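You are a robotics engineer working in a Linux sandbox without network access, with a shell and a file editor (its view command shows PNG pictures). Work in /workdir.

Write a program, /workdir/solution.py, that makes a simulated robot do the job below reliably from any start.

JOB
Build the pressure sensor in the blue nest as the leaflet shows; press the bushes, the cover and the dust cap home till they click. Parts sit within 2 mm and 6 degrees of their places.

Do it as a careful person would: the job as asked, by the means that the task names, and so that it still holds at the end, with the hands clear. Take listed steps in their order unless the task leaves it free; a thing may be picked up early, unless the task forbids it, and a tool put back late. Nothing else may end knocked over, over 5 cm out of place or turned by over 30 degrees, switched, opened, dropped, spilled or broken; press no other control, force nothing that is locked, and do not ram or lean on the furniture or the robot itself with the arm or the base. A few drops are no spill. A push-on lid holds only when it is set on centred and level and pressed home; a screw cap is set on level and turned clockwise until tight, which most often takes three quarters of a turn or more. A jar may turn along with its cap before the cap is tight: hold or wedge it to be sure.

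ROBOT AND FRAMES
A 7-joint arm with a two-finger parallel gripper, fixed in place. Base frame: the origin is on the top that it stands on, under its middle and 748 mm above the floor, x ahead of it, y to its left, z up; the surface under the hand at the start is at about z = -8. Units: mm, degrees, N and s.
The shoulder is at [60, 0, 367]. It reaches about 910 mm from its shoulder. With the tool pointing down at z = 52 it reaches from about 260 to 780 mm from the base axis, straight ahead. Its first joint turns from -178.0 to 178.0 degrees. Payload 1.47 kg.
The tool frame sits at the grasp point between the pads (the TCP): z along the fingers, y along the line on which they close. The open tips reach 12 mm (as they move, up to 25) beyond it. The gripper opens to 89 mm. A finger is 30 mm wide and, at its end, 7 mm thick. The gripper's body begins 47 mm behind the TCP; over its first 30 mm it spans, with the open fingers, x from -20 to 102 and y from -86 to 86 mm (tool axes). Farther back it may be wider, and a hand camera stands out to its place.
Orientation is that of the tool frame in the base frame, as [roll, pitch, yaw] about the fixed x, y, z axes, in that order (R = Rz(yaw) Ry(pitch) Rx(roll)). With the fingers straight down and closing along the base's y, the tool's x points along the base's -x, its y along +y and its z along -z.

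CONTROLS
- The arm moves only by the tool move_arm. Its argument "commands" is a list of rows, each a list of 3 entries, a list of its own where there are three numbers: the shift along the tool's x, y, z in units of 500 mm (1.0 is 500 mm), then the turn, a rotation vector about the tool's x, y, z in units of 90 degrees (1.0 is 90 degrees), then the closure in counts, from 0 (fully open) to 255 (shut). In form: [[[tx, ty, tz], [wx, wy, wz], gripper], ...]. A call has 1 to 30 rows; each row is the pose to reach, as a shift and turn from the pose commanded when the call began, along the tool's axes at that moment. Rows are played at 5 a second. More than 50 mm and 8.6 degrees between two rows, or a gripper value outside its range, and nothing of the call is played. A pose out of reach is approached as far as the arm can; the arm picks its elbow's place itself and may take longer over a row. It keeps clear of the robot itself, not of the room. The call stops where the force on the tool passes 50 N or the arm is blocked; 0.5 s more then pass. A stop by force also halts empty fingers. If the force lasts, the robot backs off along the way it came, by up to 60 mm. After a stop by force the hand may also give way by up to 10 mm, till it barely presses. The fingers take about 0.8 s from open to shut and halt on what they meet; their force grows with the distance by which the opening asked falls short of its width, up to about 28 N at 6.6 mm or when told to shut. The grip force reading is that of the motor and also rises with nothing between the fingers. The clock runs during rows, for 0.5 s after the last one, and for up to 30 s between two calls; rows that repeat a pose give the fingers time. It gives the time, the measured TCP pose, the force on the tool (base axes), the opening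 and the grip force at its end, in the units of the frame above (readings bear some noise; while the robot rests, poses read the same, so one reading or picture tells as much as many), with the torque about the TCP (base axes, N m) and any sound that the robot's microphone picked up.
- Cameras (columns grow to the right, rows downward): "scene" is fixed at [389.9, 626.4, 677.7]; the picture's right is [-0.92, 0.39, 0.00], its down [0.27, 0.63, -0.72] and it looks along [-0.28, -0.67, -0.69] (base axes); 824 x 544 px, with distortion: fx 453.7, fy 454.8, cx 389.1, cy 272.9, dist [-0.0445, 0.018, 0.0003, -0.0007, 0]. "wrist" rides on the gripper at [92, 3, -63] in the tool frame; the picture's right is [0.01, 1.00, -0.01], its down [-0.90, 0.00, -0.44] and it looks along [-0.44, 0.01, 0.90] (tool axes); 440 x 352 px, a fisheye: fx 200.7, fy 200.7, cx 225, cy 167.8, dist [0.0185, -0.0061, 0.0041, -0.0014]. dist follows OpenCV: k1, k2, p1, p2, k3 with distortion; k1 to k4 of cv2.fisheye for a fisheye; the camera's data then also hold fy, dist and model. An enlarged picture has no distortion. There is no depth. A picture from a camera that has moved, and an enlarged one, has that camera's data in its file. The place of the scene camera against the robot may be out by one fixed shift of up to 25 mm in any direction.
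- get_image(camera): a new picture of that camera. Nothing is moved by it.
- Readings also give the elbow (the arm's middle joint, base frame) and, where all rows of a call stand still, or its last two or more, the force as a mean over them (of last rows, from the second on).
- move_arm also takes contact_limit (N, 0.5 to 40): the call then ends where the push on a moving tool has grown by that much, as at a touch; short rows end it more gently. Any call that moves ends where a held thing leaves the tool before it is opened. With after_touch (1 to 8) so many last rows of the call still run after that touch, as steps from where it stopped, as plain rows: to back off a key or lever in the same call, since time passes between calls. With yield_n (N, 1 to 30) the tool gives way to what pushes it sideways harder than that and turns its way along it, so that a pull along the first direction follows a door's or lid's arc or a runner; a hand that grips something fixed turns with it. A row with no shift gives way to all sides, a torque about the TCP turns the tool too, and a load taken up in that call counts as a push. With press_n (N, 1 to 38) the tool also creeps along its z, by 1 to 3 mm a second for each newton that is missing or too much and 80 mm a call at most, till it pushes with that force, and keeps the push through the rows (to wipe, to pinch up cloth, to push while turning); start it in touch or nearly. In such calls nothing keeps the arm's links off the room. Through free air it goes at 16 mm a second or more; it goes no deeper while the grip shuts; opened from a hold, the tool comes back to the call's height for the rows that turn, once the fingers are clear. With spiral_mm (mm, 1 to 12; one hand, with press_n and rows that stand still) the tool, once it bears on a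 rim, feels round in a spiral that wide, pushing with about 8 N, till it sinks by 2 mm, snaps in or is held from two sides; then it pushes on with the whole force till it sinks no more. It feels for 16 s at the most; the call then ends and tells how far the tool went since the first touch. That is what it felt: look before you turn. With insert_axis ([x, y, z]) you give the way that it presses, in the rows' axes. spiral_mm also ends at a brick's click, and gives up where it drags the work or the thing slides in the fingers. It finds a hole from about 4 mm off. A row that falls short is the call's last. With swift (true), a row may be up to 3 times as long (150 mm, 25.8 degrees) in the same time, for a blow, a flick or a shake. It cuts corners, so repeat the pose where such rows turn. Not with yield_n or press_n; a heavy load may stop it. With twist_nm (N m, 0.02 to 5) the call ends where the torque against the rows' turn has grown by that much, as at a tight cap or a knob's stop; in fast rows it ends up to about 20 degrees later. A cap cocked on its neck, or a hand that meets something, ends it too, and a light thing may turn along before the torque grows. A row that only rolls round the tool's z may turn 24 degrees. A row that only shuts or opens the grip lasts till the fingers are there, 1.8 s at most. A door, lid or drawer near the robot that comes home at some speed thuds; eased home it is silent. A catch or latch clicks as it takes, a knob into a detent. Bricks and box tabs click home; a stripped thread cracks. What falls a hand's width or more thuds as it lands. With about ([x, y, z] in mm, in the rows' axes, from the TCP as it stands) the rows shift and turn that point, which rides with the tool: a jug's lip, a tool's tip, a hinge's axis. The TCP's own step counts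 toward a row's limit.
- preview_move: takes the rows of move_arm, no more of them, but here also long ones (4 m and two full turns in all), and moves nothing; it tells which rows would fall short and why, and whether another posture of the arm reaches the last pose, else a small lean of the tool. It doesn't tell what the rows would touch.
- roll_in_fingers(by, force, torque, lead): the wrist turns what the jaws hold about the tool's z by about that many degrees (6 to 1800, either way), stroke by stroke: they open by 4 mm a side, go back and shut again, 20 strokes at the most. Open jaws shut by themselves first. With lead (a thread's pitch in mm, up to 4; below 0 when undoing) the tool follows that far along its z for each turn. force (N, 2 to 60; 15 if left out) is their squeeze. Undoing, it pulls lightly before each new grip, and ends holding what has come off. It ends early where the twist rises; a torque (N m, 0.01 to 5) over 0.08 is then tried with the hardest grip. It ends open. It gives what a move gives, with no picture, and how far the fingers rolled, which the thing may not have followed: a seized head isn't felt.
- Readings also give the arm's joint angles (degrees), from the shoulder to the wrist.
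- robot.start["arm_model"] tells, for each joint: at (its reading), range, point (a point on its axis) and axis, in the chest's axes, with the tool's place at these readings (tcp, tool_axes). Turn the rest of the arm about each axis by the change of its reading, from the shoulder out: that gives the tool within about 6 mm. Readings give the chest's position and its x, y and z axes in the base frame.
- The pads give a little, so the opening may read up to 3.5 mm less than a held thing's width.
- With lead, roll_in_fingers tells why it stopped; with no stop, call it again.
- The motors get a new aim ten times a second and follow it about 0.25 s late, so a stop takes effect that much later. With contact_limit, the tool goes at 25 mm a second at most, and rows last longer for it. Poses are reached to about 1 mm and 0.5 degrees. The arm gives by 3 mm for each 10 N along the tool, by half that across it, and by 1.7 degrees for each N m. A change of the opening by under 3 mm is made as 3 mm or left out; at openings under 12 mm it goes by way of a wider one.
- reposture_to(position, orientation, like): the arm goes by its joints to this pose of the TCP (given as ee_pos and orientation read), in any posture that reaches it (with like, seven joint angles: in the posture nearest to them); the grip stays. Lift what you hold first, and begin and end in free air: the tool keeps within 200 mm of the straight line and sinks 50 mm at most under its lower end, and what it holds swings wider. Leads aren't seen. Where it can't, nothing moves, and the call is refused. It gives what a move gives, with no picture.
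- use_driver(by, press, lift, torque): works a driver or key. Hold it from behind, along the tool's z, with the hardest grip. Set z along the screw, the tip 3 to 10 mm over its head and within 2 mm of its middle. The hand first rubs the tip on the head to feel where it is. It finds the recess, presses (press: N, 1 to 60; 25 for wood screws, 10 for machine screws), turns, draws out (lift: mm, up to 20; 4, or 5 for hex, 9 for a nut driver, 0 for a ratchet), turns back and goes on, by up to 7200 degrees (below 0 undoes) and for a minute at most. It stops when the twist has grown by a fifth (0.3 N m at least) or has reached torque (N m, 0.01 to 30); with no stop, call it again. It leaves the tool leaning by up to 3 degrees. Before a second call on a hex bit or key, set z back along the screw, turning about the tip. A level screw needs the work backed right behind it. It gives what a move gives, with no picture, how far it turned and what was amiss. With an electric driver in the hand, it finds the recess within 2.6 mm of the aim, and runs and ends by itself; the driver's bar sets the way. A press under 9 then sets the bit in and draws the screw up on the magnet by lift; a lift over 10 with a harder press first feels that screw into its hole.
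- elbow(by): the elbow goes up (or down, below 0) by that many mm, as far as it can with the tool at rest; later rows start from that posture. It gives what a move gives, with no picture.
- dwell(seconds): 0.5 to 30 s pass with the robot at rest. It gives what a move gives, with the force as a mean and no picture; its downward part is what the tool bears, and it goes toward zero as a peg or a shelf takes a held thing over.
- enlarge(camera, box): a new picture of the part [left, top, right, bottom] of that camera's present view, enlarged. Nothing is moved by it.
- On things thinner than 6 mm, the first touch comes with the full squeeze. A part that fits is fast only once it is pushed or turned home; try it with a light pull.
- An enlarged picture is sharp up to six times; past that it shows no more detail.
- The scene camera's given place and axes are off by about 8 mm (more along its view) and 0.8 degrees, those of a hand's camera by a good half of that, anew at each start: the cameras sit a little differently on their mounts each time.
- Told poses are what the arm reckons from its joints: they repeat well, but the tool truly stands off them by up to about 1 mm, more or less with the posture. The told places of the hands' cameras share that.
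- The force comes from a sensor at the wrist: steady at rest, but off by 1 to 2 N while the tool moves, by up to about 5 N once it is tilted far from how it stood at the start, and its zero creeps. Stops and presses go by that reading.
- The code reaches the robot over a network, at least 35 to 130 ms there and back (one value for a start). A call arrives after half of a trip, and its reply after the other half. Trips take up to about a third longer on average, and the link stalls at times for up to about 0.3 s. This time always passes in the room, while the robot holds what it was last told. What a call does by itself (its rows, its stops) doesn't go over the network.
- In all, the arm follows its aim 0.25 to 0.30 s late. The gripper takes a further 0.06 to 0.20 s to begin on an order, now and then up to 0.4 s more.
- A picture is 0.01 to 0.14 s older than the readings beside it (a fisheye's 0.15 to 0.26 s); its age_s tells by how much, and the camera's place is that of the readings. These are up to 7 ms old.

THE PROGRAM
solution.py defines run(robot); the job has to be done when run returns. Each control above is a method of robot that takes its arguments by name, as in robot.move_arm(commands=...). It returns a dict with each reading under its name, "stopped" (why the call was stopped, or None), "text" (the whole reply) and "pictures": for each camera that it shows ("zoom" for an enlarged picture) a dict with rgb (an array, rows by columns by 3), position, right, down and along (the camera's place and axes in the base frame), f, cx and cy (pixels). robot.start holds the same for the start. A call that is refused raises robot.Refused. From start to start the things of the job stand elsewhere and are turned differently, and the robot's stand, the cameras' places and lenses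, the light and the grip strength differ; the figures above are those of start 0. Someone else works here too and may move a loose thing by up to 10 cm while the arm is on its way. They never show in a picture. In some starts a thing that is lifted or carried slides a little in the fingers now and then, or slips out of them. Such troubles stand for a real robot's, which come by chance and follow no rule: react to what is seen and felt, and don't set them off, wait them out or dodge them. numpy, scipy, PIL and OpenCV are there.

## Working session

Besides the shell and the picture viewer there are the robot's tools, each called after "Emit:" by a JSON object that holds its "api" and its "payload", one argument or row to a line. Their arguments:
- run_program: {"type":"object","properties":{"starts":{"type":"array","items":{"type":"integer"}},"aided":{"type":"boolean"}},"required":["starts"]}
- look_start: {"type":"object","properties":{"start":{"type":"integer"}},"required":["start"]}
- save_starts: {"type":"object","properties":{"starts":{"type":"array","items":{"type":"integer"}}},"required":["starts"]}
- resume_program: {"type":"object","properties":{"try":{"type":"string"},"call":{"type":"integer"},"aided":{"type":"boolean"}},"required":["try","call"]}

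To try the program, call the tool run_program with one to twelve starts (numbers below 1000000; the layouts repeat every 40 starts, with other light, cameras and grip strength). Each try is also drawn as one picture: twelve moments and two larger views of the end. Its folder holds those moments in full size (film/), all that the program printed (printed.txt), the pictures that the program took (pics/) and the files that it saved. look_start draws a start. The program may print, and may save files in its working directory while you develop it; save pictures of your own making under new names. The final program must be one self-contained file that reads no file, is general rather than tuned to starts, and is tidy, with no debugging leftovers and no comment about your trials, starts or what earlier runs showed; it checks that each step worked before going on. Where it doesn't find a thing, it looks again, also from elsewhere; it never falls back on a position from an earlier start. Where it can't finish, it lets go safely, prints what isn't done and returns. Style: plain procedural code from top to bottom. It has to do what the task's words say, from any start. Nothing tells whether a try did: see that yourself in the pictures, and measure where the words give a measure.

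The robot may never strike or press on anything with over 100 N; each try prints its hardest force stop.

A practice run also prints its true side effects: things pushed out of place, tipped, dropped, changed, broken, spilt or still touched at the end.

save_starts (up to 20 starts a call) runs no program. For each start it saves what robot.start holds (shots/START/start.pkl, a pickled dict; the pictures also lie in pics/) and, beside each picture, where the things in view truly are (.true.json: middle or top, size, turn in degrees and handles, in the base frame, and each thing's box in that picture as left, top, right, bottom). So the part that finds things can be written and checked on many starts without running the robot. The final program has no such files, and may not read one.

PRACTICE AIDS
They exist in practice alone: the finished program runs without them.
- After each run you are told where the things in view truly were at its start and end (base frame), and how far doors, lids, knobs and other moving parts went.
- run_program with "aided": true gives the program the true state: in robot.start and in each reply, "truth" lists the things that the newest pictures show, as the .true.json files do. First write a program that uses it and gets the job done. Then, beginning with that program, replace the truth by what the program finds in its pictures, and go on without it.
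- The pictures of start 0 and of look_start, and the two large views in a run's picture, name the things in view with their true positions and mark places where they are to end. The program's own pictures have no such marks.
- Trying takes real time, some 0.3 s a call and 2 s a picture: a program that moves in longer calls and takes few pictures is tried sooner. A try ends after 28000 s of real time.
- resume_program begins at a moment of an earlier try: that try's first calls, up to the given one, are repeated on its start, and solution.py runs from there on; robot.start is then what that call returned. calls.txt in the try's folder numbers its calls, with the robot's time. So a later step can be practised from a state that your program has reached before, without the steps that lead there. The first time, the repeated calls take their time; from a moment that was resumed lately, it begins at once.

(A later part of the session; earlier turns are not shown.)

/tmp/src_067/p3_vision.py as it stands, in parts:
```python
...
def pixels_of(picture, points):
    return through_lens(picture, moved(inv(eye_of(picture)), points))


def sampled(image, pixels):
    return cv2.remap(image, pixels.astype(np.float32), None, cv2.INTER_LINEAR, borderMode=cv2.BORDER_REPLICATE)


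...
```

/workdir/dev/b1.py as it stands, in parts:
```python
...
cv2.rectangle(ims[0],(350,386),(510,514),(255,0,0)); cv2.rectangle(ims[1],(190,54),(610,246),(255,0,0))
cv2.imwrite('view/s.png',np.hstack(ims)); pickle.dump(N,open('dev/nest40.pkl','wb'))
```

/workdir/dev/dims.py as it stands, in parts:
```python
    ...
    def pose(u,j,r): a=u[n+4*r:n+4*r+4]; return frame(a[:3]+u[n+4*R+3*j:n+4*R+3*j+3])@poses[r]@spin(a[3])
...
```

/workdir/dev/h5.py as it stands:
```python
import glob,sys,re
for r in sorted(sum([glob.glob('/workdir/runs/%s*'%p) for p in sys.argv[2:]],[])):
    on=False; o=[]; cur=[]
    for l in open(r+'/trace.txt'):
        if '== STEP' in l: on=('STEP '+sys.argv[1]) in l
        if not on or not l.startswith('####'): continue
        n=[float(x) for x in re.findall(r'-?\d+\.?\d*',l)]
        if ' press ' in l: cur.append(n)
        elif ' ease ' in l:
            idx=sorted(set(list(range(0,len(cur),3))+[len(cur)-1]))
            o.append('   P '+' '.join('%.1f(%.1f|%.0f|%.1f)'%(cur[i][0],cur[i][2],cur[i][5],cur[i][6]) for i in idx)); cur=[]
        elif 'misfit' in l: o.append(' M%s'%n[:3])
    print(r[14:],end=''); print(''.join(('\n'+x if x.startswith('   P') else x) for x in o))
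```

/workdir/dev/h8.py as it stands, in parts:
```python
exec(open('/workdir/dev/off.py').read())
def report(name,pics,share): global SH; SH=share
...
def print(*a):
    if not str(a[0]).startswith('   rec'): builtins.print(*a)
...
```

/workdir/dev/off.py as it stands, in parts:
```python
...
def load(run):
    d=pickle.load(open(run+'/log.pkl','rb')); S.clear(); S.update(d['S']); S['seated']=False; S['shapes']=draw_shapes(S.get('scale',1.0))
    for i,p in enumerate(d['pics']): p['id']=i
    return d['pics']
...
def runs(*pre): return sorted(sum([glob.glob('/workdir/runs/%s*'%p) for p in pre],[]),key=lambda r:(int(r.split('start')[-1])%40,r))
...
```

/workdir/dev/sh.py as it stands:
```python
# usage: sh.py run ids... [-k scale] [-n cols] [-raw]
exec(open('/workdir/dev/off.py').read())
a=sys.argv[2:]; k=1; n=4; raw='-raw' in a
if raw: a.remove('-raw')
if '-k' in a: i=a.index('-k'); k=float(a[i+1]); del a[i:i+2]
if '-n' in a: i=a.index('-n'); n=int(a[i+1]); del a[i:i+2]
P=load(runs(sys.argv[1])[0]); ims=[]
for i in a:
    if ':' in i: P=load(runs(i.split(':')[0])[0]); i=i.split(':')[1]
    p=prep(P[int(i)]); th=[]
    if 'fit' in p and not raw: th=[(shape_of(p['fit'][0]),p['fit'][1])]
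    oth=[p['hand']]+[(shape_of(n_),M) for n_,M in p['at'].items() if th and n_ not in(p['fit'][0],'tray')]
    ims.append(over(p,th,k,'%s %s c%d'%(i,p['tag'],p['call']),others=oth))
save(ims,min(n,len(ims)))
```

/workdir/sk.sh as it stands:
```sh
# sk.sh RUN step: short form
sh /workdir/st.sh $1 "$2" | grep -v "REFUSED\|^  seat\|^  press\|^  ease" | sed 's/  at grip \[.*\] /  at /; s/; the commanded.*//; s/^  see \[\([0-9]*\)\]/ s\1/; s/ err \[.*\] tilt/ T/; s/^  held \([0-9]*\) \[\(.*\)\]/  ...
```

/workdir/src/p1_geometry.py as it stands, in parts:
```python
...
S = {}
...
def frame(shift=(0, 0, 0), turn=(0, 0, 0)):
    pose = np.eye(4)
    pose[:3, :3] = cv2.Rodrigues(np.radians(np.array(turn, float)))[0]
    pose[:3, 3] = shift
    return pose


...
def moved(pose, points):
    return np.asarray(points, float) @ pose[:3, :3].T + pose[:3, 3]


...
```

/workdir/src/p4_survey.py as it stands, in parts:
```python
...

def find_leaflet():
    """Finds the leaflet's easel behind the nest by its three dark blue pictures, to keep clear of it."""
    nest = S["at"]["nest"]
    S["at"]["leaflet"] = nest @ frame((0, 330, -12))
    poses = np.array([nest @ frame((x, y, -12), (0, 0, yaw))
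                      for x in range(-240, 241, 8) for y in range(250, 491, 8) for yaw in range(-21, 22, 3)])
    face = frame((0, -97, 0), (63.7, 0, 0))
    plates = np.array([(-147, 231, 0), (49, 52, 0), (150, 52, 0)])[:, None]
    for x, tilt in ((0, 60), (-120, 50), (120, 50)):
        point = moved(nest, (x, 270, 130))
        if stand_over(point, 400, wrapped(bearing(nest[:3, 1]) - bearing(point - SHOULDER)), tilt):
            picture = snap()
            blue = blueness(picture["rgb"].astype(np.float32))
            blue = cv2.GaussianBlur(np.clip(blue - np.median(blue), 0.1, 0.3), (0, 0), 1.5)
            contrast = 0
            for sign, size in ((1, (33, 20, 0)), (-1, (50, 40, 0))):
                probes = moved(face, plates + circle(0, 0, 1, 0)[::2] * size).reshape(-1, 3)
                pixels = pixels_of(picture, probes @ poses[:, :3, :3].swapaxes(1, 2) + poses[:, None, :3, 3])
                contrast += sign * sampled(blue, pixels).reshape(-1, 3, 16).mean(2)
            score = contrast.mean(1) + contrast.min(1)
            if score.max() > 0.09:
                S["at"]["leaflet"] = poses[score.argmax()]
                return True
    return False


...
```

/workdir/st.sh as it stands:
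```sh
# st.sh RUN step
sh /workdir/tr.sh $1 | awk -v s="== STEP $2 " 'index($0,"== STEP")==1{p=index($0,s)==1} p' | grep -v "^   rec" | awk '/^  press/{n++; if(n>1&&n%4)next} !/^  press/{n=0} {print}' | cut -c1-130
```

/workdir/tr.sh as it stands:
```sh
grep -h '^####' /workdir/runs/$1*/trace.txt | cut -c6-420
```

```bash
cd /workdir && python3 dev/h5.py gasket 075 | cut -c1-260; sh sk.sh 075_start408 seal | cut -c1-500; sh sk.sh 075_start408 gasket | cut -c1-500
```

```text
075_start400 M[361.7, -13.9, 5.3] M[1.0, 8.9, 0.4] M[0.9, 9.0, 0.4]
   P 4.6(-0.0|3|42.5) 4.3(0.1|10|42.8) 2.3(0.1|12|43.2) 0.7(0.3|16|43.2) -0.1(-0.3|19|43.6)
   P 4.9(0.2|2|47.2) 4.5(0.3|10|47.9) 3.9(0.5|14|48.2) 0.7(0.6|14|48.2) -0.5(0.5|15|49.0) M[0.8, 0.5, 0.0]
075_start401 M[340.8, -13.9, 11.7] M[0.4, 9.0, 0.7]
   P 4.3(-0.4|2|42.2) 3.9(-0.5|7|42.2) 1.2(-0.6|9|42.5) 0.1(0.1|14|43.7) -0.0(0.1|17|44.0)
   P 5.2(0.4|2|47.4) 4.9(0.5|7|47.4) 2.9(0.8|10|47.7) 0.1(0.9|10|48.1) -0.2(0.9|16|48.5) M[0.6, 0.4, 0.0]
075_start402 M[354.1, -13.6, 20.8] M[0.7, 5.9, 4.9]
   P 3.2(-1.2|2|40.0) 1.1(-1.2|4|40.0) 0.3(-0.8|9|40.7) -0.0(-0.4|14|41.6) -0.1(-0.3|17|42.0)
   P 3.2(0.4|2|48.0) 3.1(0.2|7|46.4) 0.8(0.4|9|46.4) -1.0(0.8|15|47.5) M[0.2, 0.4, 0.0]
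075_start403 M[332.6, -13.7, 18.4] M[0.5, 8.3, 1.8]
   P 3.3(0.1|2|42.0) 2.2(0.4|7|42.0) 0.4(-0.6|11|42.0) 0.0(-0.9|19|43.6)
   P 5.2(0.3|2|46.4) 4.7(0.5|7|46.9) 1.7(0.6|8|46.9) 0.1(0.5|13|47.5) -0.1(0.8|17|48.0) M[0.5, -0.2, 0.0]
075_start404 M[399.1, -13.2, 8.0] M[1.0, 8.9, 0.4]
   P 5.0(0.2|3|40.0) 3.5(-0.4|8|40.3) 2.8(-0.6|11|40.3) 0.8(-0.1|14|40.7) 0.3(0.2|20|42.2) 0.3(-0.1|23|41.4)
   P 5.0(0.5|2|45.9) 4.2(-0.6|8|46.2) 3.3(-0.2|13|46.6) 0.9(0.4|13|46.6) -0.3(-0.0|17|47.4) M[0.5, 0.3, 0.0]
075_start405 M[363.0, -12.6, 0.1] M[0.1, 6.7, 2.4]
   P 3.4(-0.6|2|38.8) 2.5(-1.0|7|39.2) 0.8(-1.6|12|39.2) 0.3(-0.5|17|39.9) -0.1(-0.4|20|40.2)
   P 5.0(0.4|3|43.8) 4.5(0.4|7|44.1) 3.9(-0.1|12|44.4) 1.7(0.1|15|44.8) -0.4(0.4|16|44.8) M[0.4, 0.9, 1.9]
075_start406 M[370.9, -13.5, 16.0] M[0.5, 6.6, 5.9]
   P 3.7(-1.1|3|41.0) 1.7(-1.1|6|41.0) 1.3(-1.2|10|41.4) 0.4(-0.5|15|42.6) 0.0(-0.1|18|43.3)
   P 4.7(-0.2|3|49.0) 3.3(-0.6|6|47.9) 2.8(-0.3|12|48.6) -0.1(-0.6|12|48.3) -0.3(-0.0|15|48.6) M[0.7, 0.4, 0.2]
075_start407 M[326.7, -12.9, 14.8] M[18.2, -1.7, 7.3] M[33.9, 0.6, 32.7] M[140.0, -28.2, 10.2] M[0.9, 6.8, 4.3]
   P 3.4(-0.2|2|38.8) 1.1(-0.6|4|38.8) 0.6(-0.5|9|39.5) 0.1(-0.1|16|40.8) 0.0(0.1|20|41.2)
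   P 4.1(0.4|2|45.2) 3.7(0.5|7|45.2) 0.2(-0.0|7|45.2) -0.3(0.2|14|46.0) -0.4(-0.0|16|46.5) M[0.7, 0.4, 0.3]
075_start408 M[337.6, -14.0, 18.8] M[336.5, -13.8, 18.5] M[0.7, 7.0, 4.5]
   P 3.4(-0.9|2|42.1) 2.6(-0.7|5|42.1) 0.3(-1.5|8|42.4) -0.1(-3.9|16|38.5) -1.4(-4.2|14|43.2)
   P 5.0(0.5|2|49.9) 3.6(0.7|4|49.9) 0.3(1.1|1|49.1) 0.0(1.1|7|49.1) -0.6(0.2|13|49.9) -0.9(0.1|15|50.4) M[0.5, 4.0, 7.6] M[0.5, 3.9, 7.7]
   P 2.9(0.0|2|41.6) 1.1(-0.3|5|41.6) 0.9(-0.9|12|40.3) 0.9(-0.8|17|40.3) 0.9(-0.8|24|40.3) 0.9(-0.8|28|40.3)
   P 5.2(0.1|2|46.8) 3.6(-0.4|4|46.8) 2.6(-0.3|8|47.3) 0.1(0.1|11|47.6) -0.6(-0.3|16|48.4) M[0.9, 0.2, 0.0]
075_start409 M[390.1, -11.9, 1.0] M[0.4, 5.5, 3.4]
   P 2.8(0.1|3|36.0) 1.5(0.3|6|36.0) 0.5(0.5|11|36.4) -0.2(0.6|18|37.6)
   P 4.3(0.6|3|41.2) 3.7(0.7|9|41.2) 0.6(0.9|12|41.6) -0.7(0.9|17|42.4) M[0.3, 0.5, 0.3]
075_start410 M[343.6, -13.5, 4.1] M[344.0, -13.5, 4.7] M[3.1, 8.9, 13.4] M[0.3, 8.9, 0.8]
   P 4.3(-0.1|2|40.2) 3.6(-0.1|7|40.6) 2.1(-0.2|12|41.0) 0.7(-0.5|17|41.3) 0.2(-0.8|22|42.5)
   P 5.1(1.1|2|46.0) 4.6(1.5|9|46.8) 3.5(0.7|13|47.2) 0.0(0.8|13|47.2) -0.3(0.4|16|47.6) M[0.4, 0.8, 1.1]
075_start411 M[366.5, -13.7, 11.0] M[0.2, 6.0, 4.6]
   P 4.0(0.6|2|41.0) 3.0(1.3|6|41.0) 1.1(1.3|8|41.0) 0.4(1.6|14|42.1) 0.0(1.9|17|42.8)
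   P 4.4(0.1|2|47.2) 3.9(0.1|8|47.5) 3.5(0.4|12|48.2) 2.9(0.7|16|49.0) 0.4(0.5|17|49.0) -0.5(0.8|18|49.3) M[0.7, 0.5, 0.1]
== STEP seal call 540; s111 1.0 lean 1.3 
M [299.9 -43.2 1.3] t 917.3; s112 1.0 lean 0.0 ; at 0.32 slant 0; overlap 0.8; grip 25.6 24.7; h113 [-1.41 -0.03 -0.01 -0.07 0.07 -0.01] 0.11; h114 [-1.78 0.98 -0. -0.03 1.02 -0.15] 0.22; h116 [-1.94 0.77 -0.17 -0.22 0.19 -0.16] 0.18; s118 1.0 lean 0.0 ; s119 1.0 lean 0.0 
M [136.6 -58.5 0. ] t 980.9; s120 1.0 lean 0.0 ; at 1.74 slant 0; overlap 0.64; grip 25.6 16.4; h121 [0.18 0.71 0.03 0.06 0.44 0.63] 0.94; s123 1.0 lean 0.0 ; s124 1.0 lean 0.0 
M [300.3 -42.6 0. ] t 1034.2; s125 1.0 lean 0.0 ; at 0.42 slant 0; overlap 0.64; grip 25.6 24.7; h126 [-0.67 0.67 0.08 -0.35 -0.05 -0.06] 0.86; h127 [-0.05 0.04 -0.02 -0.12 -0.09 0.01] 0.86; down (0, 0) [ 0.02 0.04 -22.94] [0. 0.1 0.2] [0.2, -0.1, -0.6]; s129 0.98 lean 0.1 
M [ 0.5 22.9 0.4] t 1069.6; s132 0.98 lean 0.0 
M [ 0.3 -0.1 0.5] t 1152.5;
== STEP gasket call 301; s75 0.99 lean 0.0 
M [337.6 -14. 18.8] t 517.6; s76 0.97 lean 0.0 ; at -0.09 slant 10; overlap 1.06; grip 3.8 3.9; ! 315 [693.6, -368.5, 48.3] stopped in row 1: the held thing left the tool;LOST gasket 0.0 [ 697. -394. 24.]; s77 0.99 lean 0.0 
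M [336.5 -13.8 18.5] t 549.5; s78 0.97 lean 0.0 ; at -0.23 slant 20; overlap 1.04; grip 3.8 3.9; h79 [-0.73 0.71 0.2 -0.03 -0.03 0.2 ] 0.85; h80 [ 0.08 0.01 -0.01 0.05 0.08 0.03] 0.84; down (0, 0) [ -4.03 0.04 -10.43] [ 0.1 0.2 -0.1] [-0.6, 0.0, 2.1]; s82 0.91 lean 4.5 
M [0.7 7. 4.5] t 598.8; ! 368 [472.1, -135.7, 55.1] stopped in row 5: the held thing left the tool; ! 384 [474.7, -137.5, 50.5] stopped in row 3: the held thing left the tool; s86 0.77 lean 7.6 
M [0.5 4. 7.6] t 675.5; square 53.6 69.7 0.0 [-0.3, 0.1, -0.3]; square 53.6 65.5 0.1 [0.1, 0.1, -0.3]; square 53.6 61.6 0.1 [-0.2, 0.0, -0.3]; square 53.6 57.7 0.1 [0.0, 0.2, -0.3]; square 53.6 53.6 0.0 [0.3, -0.1, -0.2]; square 53.6 61.6 0.1 [-0.1, 0.0, -0.3]; square 68.5 84.5 0.2 [0.1, -0.1, -0.1]; square 68.5 80.3 0.0 [0.1, 0.0, -0.2]; square 68.5 76.4 0.0 [0.0, 0.1, 0.0]; square 68.5 72.3 0.0 [0.1, 0.1, -0.2]; square 68.5 68.4 0.2 [-0.1, -0.1, 0.0]; square 68.5 76.4 0.0 [0.2, 0.0, 0.1]; s90 
M [0.5 3.9 7.7] t 739.2; s94 0.67 lean 0.0 
M [0.9 0.2 0. ] t 810.6;
```

```bash
cd /workdir && sed -n 158,165p runs/075_start404/calls.txt | cut -c1-600; grep -n "^161\|^160\|^162" runs/075_start404/trace.txt | cut -c1-900; cat dev/harness.py; grep -h -B1 -A1 "passed its limit" runs/0[5-7]*/trace.txt | cut -c1-200 | head -60
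```

```text
158 244.7 s enlarge
159 247.0 s move_arm
160 248.6 s move_arm
161 253.1 s move_arm
162 254.3 s move_arm
163 255.8 s move_arm
164 257.2 s move_arm
165 259.2 s reposture_to
215:160 248.6 mov [210.7, 288.2, 58.3] [179.9, 0.8, -0.5] F[-0.5, -0.2, -0.3] w16.3 g27.7 j[61, 16, 1, 157, 3, 8, 60] {'contact_limit': 3} stopped in row 5: the force on the tool changed by as much as was asked; the commanded pose now lies on the ro 
217:161 253.1 mov [211.6, 288.5, 49.6] [-179.9, 0.8, -0.8] F[-0.3, -0.6, -1.0] w16.3 g27.9 j[61, 18, 1, 156, 3, 6, 60] {'press_n': 6, 'spiral_mm': 2.5, 'insert_axis': [0.013623290135942542, 0.003742929587458271, 0.9999001932412929]} stopped in row 3: the force on the tool passed its limit at 50 N (the readings are from after the stop); the c 
220:162 254.3 mov [211.6, 288.7, 49.5] [-179.8, 0.7, -0.8] F[-0.5, -0.4, -0.2] w23.3 g0.0 j[61, 18, 1, 156, 3, 6, 60]   


# ======== development harness
import pickle as _pk, time as _tm, traceback as _tb
_LOG=[]; np.set_printoptions(suppress=True,linewidth=220)
_snap=snap
def snap(point=None,radius=0.0):
    import sys
    p=_snap(point,radius)
    q={k:v for k,v in p.items() if k not in('smooth','hand','tint')}
    q.update(tag=sys._getframe(1).f_code.co_name,point=point,radius=radius,tool=S['tool'],width=S['width'],truth=_W.truth,mount=S['mount'],at=dict(S['at']),table=S['table'],scale=S.get('scale'),held=S['held'],grasp=S.get('grasp'),call=_W.n)
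    p['id']=len(_LOG); _LOG.append(q); return p
class _W:
    truth=None; n=0
    def __init__(s,r): s.r=r; s.start=r.start; s.Refused=r.Refused
    def __getattr__(s,k):
        def f(**kw):
            try: o=getattr(s.r,k)(**kw)
            except s.r.Refused as e: print('   REFUSED',k,str(e)[:200],np.round(kw.get('position',0)),np.round(kw.get('like',0))); raise
            _W.n+=1
            if 'truth' in o: _W.truth=o['truth']
            if k in('move_arm','reposture_to'):
                _TR.append('%d %s %s %s %s F%s w%s g%s j%s %s %s %s'%(_W.n,o['t'],k[:3],o['ee_pos'],o['orientation'],o['ft_force'],o['gripper_width'],o['gripper_force'],[round(j) for j in o['joint angles']],{a:b for a,b in kw.items() if a not in('commands','position','like','orientation')} or '',(o['stopped'] or '')[:110],o.get('heard') or ''))
                if o.get('heard') or (o['stopped'] and 'as much as was asked' not in o['stopped']): print('   !',_W.n,o['ee_pos'],o['stopped'],o.get('heard'))
            return o
        return f
_TR=[]
_print=print
def print(*a):
    t=' '.join(map(str,a)); _TR.append('#### '+t)
    if t.startswith(('Not done','The ','Traceback')) and 'DROP' not in t: _print(t)
_run=run
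def run(robot):
    t=_tm.time(); c=_tm.process_time()
    try: _run(_W(robot))
    except Exception: print(_tb.format_exc())
    finally:
        _pk.dump(dict(pics=_LOG,S={k:v for k,v in S.items() if k not in('robot','shapes')}),open('log.pkl','wb'))
        open('trace.txt','w').write('\n'.join(_TR))
        _print('real %.0f cpu %.0f'%(_tm.time()-t,_tm.process_time()-c))
_NM={'open housing':'housing','flanged bush':'bush','contact block':'block','circuit board':'board','gel ring':'ring','cover gasket':'gasket','stem cover':'cover','stem seal':'seal','dust cap':'cap'}
def mark(p,name,pose): _LOG[p['id']]['fit']=(name,pose)
def report(name,pictures,shares):
    M=S['at'][name]; s=''
    for p in pictures: mark(p,name,M)
    ts=[t for t in _W.truth or [] if _NM.get(t['name'])==kind_of(name)]
    if ts:
        t=min(ts,key=lambda t:norm(t['centre']-M[:3,3])); s='err %s tilt %s'%((middle_of(name)-t['centre']).round(1),t.get('tilt'))
    print('  see',[p['id'] for p in pictures],np.round(shares,2),'lean %.1f'%lean(M),s)
_assemble=assemble
def assemble(name):
    _pk.dump({k:v for k,v in S.items() if k not in('robot','shapes')},open('ck_%s.pkl'%name.replace(' ',''),'wb')); print('== STEP',name,'call',_W.n)
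    return _assemble(name)
def restore(robot,run,name):
    S.update(_pk.load(open('/workdir/runs/%s/ck_%s.pkl'%(run,name.replace(' ','')),'rb'))); S.update(robot=robot,shapes=draw_shapes(S['scale']))
####   at grip [0.7, 0.4, 0.0] 2.11 slant 10
825 1752.2 mov [478.9, 136.2, 20.1] [-180.0, 10.0, -14.6] F[-0.2, 0.4, -0.5] w23.2 g0.7 j[15, 36, 1, 124, 9, 28, 23]  stopped in row 1: the force on the tool passed its limit at 50 N (the readings are
####    ! 825 [478.9, 136.2, 20.1] stopped in row 1: the force on the tool passed its limit at 50 N (the readings are from after the stop); the commanded pose is now the measured one None
826 1753.1 mov [479.4, 135.3, 20.2] [-179.9, 9.9, -14.7] F[1.2, 1.1, 1.3] w15.2 g2.3 j[15, 36, 1, 124, 9, 28, 23]   
--
65 995.1 mov [362.0, 256.5, 37.6] [-179.9, -0.1, -30.1] F[-0.1, 0.5, 0.0] w0.0 g20.7 j[41, 26, 0, 142, 0, 11, 70] {'contact_limit': 4}  
66 997.3 mov [362.3, 257.0, 33.0] [-179.9, -0.1, -30.1] F[-0.3, 0.3, 0.0] w0.0 g20.4 j[41, 28, 0, 142, 0, 10, 70] {'contact_limit': 3} stopped in row 8: the force on the tool passed its limit at 53 N 
####    ! 66 [362.3, 257.0, 33.0] stopped in row 8: the force on the tool passed its limit at 53 N (the readings are from after the stop); the commanded pose is now the measured one None
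67 998.3 mov [363.2, 257.7, 33.2] [-179.7, -0.2, -30.1] F[0.7, 1.5, 1.2] w0.0 g21.2 j[41, 28, 0, 142, 1, 10, 70]   
--
####   press 1.33 [-0.4 -0. ] [0.4, 0.4, 1.0] False 0.0
169 257.1 mov [298.7, 28.3, 44.1] [179.9, 0.0, 32.9] F[-0.1, 0.3, 0.3] w0.0 g22.6 j[7, 14, -1, 172, -2, -6, -24]  stopped in row 3: the force on the tool passed its limit at 57 N (the readings are fro
####    ! 169 [298.7, 28.3, 44.1] stopped in row 3: the force on the tool passed its limit at 57 N (the readings are from after the stop); the commanded pose is now the measured one snap
####   press 0.33 [-0.6 -0. ] [-0.1, 0.3, 0.3] True 0.0
--
####   at grip [0.0, -0.4, -0.6] 1.89 slant 8
625 1389.7 mov [270.8, -339.0, 41.1] [-178.2, 7.6, -70.3] F[-0.5, 0.0, -1.4] w2.0 g0.1 j[-58, 28, 0, 136, 8, 24, 4]  stopped in row 2: the force on the tool passed its limit at 182 N (the readings are
####    ! 625 [270.8, -339.0, 41.1] stopped in row 2: the force on the tool passed its limit at 182 N (the readings are from after the stop); the commanded pose is now the measured one None
626 1391.0 mov [270.8, -339.4, 41.3] [-178.3, 7.5, -70.4] F[-0.6, -0.8, -0.3] w0.0 g22.4 j[-58, 28, 0, 136, 8, 24, 4]   
--
####   press 8.73 [-0.7 -0.8] [-1.5, 1.3, 8.2] False 18.5
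95 1941.0 mov [298.2, 280.2, 100.7] [178.5, -1.5, 89.2] F[-2.0, 0.6, 10.0] w20.8 g9.3 j[45, 10, 4, 152, -3, 16, -37]  stopped in row 3: the force on the tool passed its limit at 517 N (the readings ar
####    ! 95 [298.2, 280.2, 100.7] stopped in row 3: the force on the tool passed its limit at 517 N (the readings are from after the stop); the commanded pose is now the measured one None
####   press 21.53 [16.6  7.1] [-2.0, 0.6, 10.0] False 20.8
--
####   overlap 1.07
68 2115.0 mov [455.3, 221.0, 27.2] [179.7, -0.1, 90.0] F[0.7, 0.9, 0.4] w28.9 g0.1 j[29, 34, 0, 130, -1, 16, -60]  stopped in row 1: the force on the tool passed its limit at 50 N (the readings are fr
####    ! 68 [455.3, 221.0, 27.2] stopped in row 1: the force on the tool passed its limit at 50 N (the readings are from after the stop); the commanded pose is now the measured one None
69 2116.0 mov [455.8, 221.3, 27.5] [179.7, -0.1, 90.0] F[1.7, 0.7, 1.7] w17.9 g1.6 j[29, 34, 0, 130, -1, 16, -60]   
--
546 3052.9 mov [347.5, 237.8, 34.5] [179.8, -20.1, -0.1] F[-0.8, -0.2, 3.6] w0.0 g21.9 j[40, 26, -3, 141, -109, 12, 145]   
547 3055.4 mov [362.8, 234.9, 34.8] [179.8, -19.4, 0.3] F[0.2, 0.4, 0.3] w0.0 g22.5 j[38, 27, -4, 140, -107, 10, 141] {'contact_limit': 15} stopped in row 10: the force on the tool passed its limit at
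####    ! 547 [362.8, 234.9, 34.8] stopped in row 10: the force on the tool passed its limit at 91 N (the readings are from after the stop); the commanded pose is now the measured one None
548 3058.1 mov [362.9, 234.9, 87.2] [179.8, -19.4, 0.3] F[0.0, 0.5, -0.1] w0.0 g23.1 j[39, 15, -6, 148, -84, 9, 116]   
--
101 1932.2 mov [438.9, 97.9, 18.6] [180.0, -0.1, 10.5] F[0.5, 0.9, 0.6] w35.6 g0.0 j[15, 30, 0, 142, 1, 8, 3] {'contact_limit': 3} stopped in row 6: the force on the tool changed by as much as was ask
102 1933.6 mov [439.2, 97.9, 19.4] [180.0, -0.1, 10.6] F[0.7, 1.0, 0.3] w14.4 g4.5 j[15, 30, 0, 142, 1, 8, 3]  stopped in row 2: the force on the tool passed its limit at 50 N (the readings are from a
####    ! 102 [439.2, 97.9, 19.4] stopped in row 2: the force on the tool passed its limit at 50 N (the readings are from after the stop); the commanded pose is now the measured one None
103 1934.4 mov [439.5, 97.9, 19.7] [180.0, -0.1, 10.5] F[0.7, 0.9, 0.4] w14.4 g4.7 j[15, 30, 0, 142, 1, 8, 3]   
--
####   grip 24.7 15.2 [ 0.   0.5 -3.7]
595 1060.8 mov [293.2, 370.6, 21.9] [180.0, 0.3, 53.7] F[0.2, 0.6, 0.2] w36.4 g0.1 j[57, 33, 1, 133, -1, 14, 5]  stopped in row 1: the force on the tool passed its limit at 55 N (the readings are from
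####    ! 595 [293.2, 370.6, 21.9] stopped in row 1: the force on the tool passed its limit at 55 N (the readings are from after the stop); the commanded pose is now the measured one None
596 1062.5 mov [292.2, 371.8, 70.0] [-179.9, 0.0, 53.8] F[0.4, 0.6, 0.1] w36.0 g0.0 j[57, 25, 1, 135, -1, 20, 5]   
--
####   down (0, 0) [  0.02  -0.49 -12.63] [-0.3 -0.  -0.2] [-0.5, -0.2, -0.3]
161 253.1 mov [211.6, 288.5, 49.6] [-179.9, 0.8, -0.8] F[-0.3, -0.6, -1.0] w16.3 g27.9 j[61, 18, 1, 156, 3, 6, 60] {'press_n': 6, 'spiral_mm': 2.5, 'insert_axis': [0.013623290135942542, 0.003742929587
####    ! 161 [211.6, 288.5, 49.6] stopped in row 3: the force on the tool passed its limit at 50 N (the readings are from after the stop); the commanded pose is now the measured one None
####   spiral [ 1.03 -0.77 -3.94] [-0.1 -0.   0.1] [-0.3, -0.6, -1.0]
```

```bash
cd /workdir && cat dev/off.py; cat > dev/h9.py <<'EOF'
# rectified leaflets of many runs
exec(open('/workdir/dev/off.py').read())
tiles={}
for r in runs(*sys.argv[1:]):
    try: P=load(r)
    except Exception: continue
    L=int(r.split('start')[1])%40
    ps=[p for p in P if p['tag']=='find_leaflet']
    if not ps or L in tiles: continue
    p=ps[-1]; pose=S['at']['leaflet']; S['mount']=np.eye(4)
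    face=pose@frame((0,-97,0),(63.7,0,0))
    X,Y=np.meshgrid(np.linspace(-215,215,240),np.linspace(300,0,168))
    pts=moved(face,np.stack([X,Y,0*X],-1))
    im=sampled(p['rgb'],pixels_of(p,pts)).copy()
    cv2.putText(im,str(L),(2,12),0,.45,(255,0,0),1); tiles[L]=im
T=[tiles[k] for k in sorted(tiles)]
print(len(T))
while len(T)%7: T.append(0*T[0])
cv2.imwrite('view/s.png',np.vstack([np.hstack(T[i:i+7]) for i in range(0,len(T),7)])[...,::-1])
EOF
python3 dev/h9.py 075 062 059 05 04
```

```text
import glob,pickle,sys,time
exec(''.join(open(f).read() for f in sorted(glob.glob('/workdir/src/p*.py'))))
np.set_printoptions(suppress=True,precision=2,linewidth=200)
def load(run):
    d=pickle.load(open(run+'/log.pkl','rb')); S.clear(); S.update(d['S']); S['seated']=False; S['shapes']=draw_shapes(S.get('scale',1.0))
    for i,p in enumerate(d['pics']): p['id']=i
    return d['pics']
def prep(p):
    p['hand']=(hand_shape(p['width']),p['tool']); p['smooth']=cv2.GaussianBlur((p["rgb"].astype(np.float32)/255)**1.4,(0,0),0.8); p["tint"]=(p["smooth"]+0.004)/(p["smooth"].sum(2,keepdims=True)+0.012)**0.75; return p
def over(p,things,k=1,text='',gam=.8,others=None):
    im=cv2.resize((255*(p['rgb']/255)**gam).astype(np.uint8),None,fx=k,fy=k,interpolation=cv2.INTER_CUBIC if k>=1 else cv2.INTER_AREA)
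    for n,(f,M) in enumerate(things):
        _,u,_=outline(p,f,M,[t for j,t in enumerate(things) if j!=n] if others is None else others,3/k)
        u=((u+.5)*k-.5).round().astype(int); im[u[:,1],u[:,0]]=(255,0,255)
    cv2.putText(im,text,(3,13),0,.42,(255,0,0),1); return im
def save(ims,n,name='s'):
    h=max(i.shape[0] for i in ims); w=max(i.shape[1] for i in ims)
    ims=[np.pad(i,((0,h-i.shape[0]),(0,w-i.shape[1]),(0,0))) for i in ims]
    while len(ims)%n: ims.append(ims[0]*0)
    cv2.imwrite(f'/workdir/view/{name}.png',np.vstack([np.hstack(ims[i:i+n]) for i in range(0,len(ims),n)])[...,::-1])
def runs(*pre): return sorted(sum([glob.glob('/workdir/runs/%s*'%p) for p in pre],[]),key=lambda r:(int(r.split('start')[-1])%40,r))
NM={'open housing':'housing','flanged bush':'bush','contact block':'block','circuit board':'board','gel ring':'ring','cover gasket':'gasket','stem cover':'cover','stem seal':'seal','dust cap':'cap'}
def true_pose(t):
    M=frame(t['centre'][:2]+[t['foot_top_z'][0]],(0,0,t['yaw']))
    return M@frame((0,13*S['scale'],0)) if t['name']=='open housing' else M
40
```

View /workdir/view/s.png

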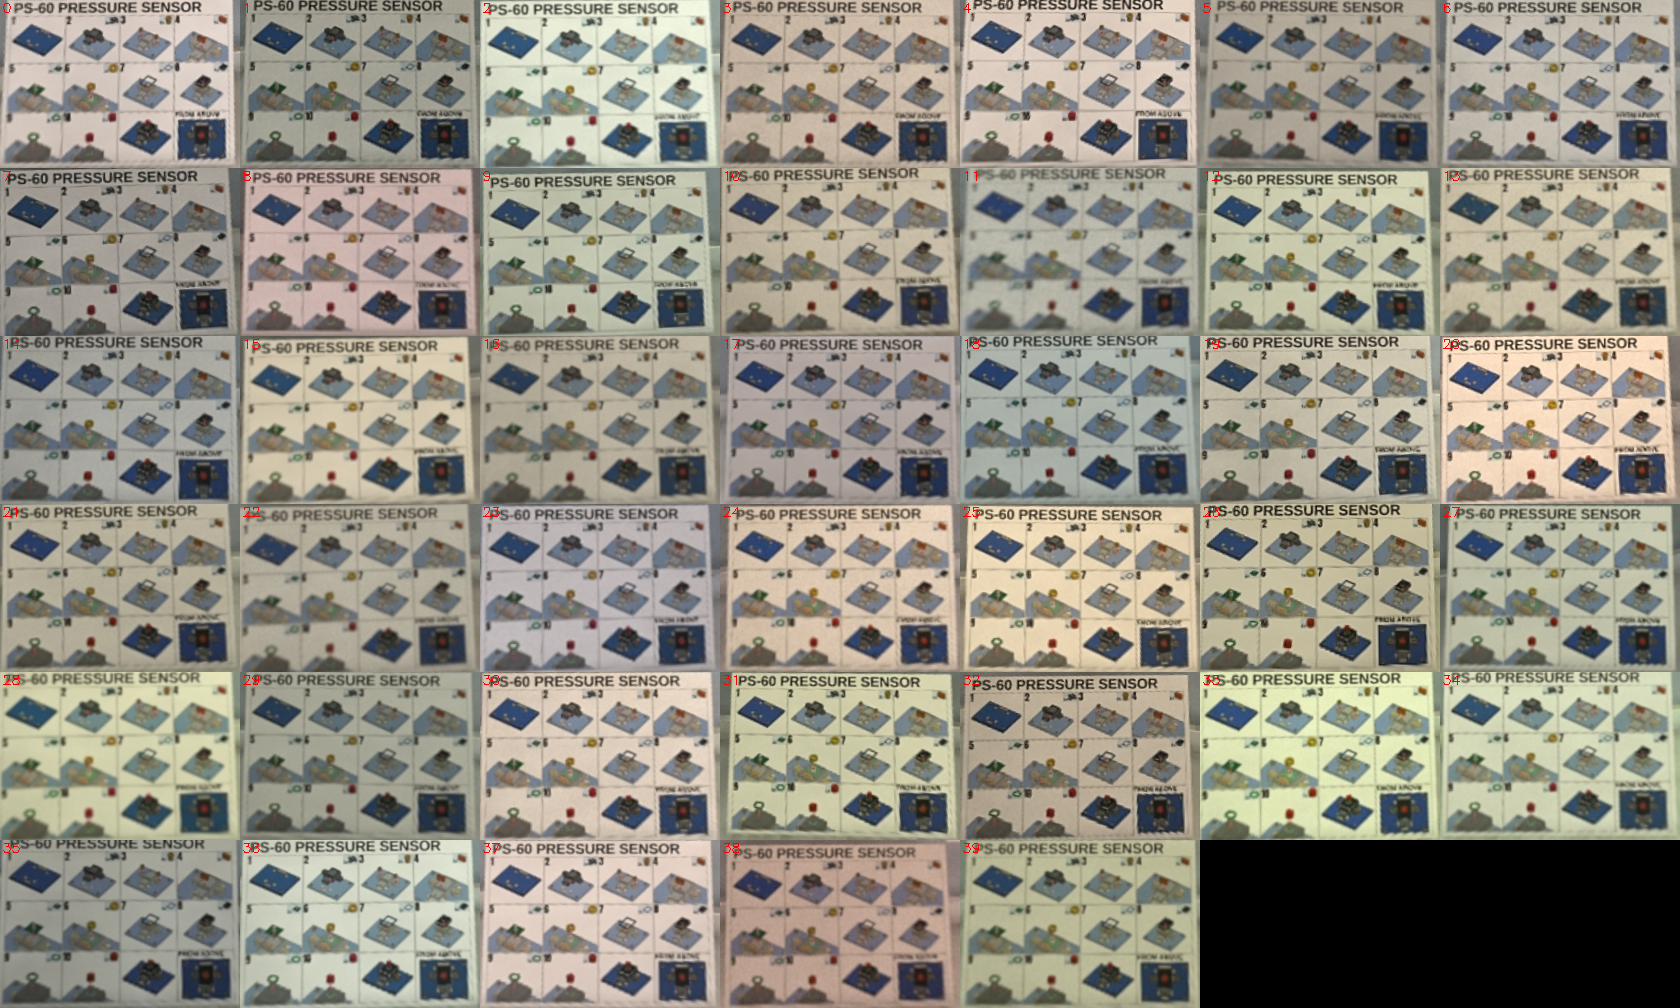

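```bash
cd /workdir && python3 dev/sh.py 075_start408 113 114 116 126 -n 4; sh st.sh 075_start408 seal | sed -n 1,25p | cut -c1-200
```

```text
== STEP seal call 540
  see [111] 1.0 lean 1.3 
seal misfit [299.9 -43.2   1.3] t 917.3
  see [112] 1.0 lean 0.0 
  at grip [0.0, -0.3, 0.0] 0.32 slant 0
  overlap 0.8
  grip 25.6 24.7 [-0.1  0.3 -0.3]
  held 113 [-1.41 -0.03 -0.01 -0.07  0.07 -0.01] 0.11
  held 114 [-1.78  0.98 -0.   -0.03  1.02 -0.15] 0.22
  seat 115 [-0.76  0.31  0.18] 0.7 0.69
  held 116 [-1.94  0.77 -0.17 -0.22  0.19 -0.16] 0.18
  see [118] 1.0 lean 0.0 
  see [119] 1.0 lean 0.0 
seal misfit [136.6 -58.5   0. ] t 980.9
  see [120] 1.0 lean 0.0 
  at grip [0.0, 0.0, 0.0] 1.74 slant 0
  overlap 0.64
  grip 25.6 16.4 [ 0.8 -0.1 -2.2]
  held 121 [0.18 0.71 0.03 0.06 0.44 0.63] 0.94
  see [123] 1.0 lean 0.0 
  see [124] 1.0 lean 0.0 
seal misfit [300.3 -42.6   0. ] t 1034.2
  see [125] 1.0 lean 0.0 
  at grip [-0.1, 0.2, -0.1] 0.42 slant 0
  overlap 0.64
```

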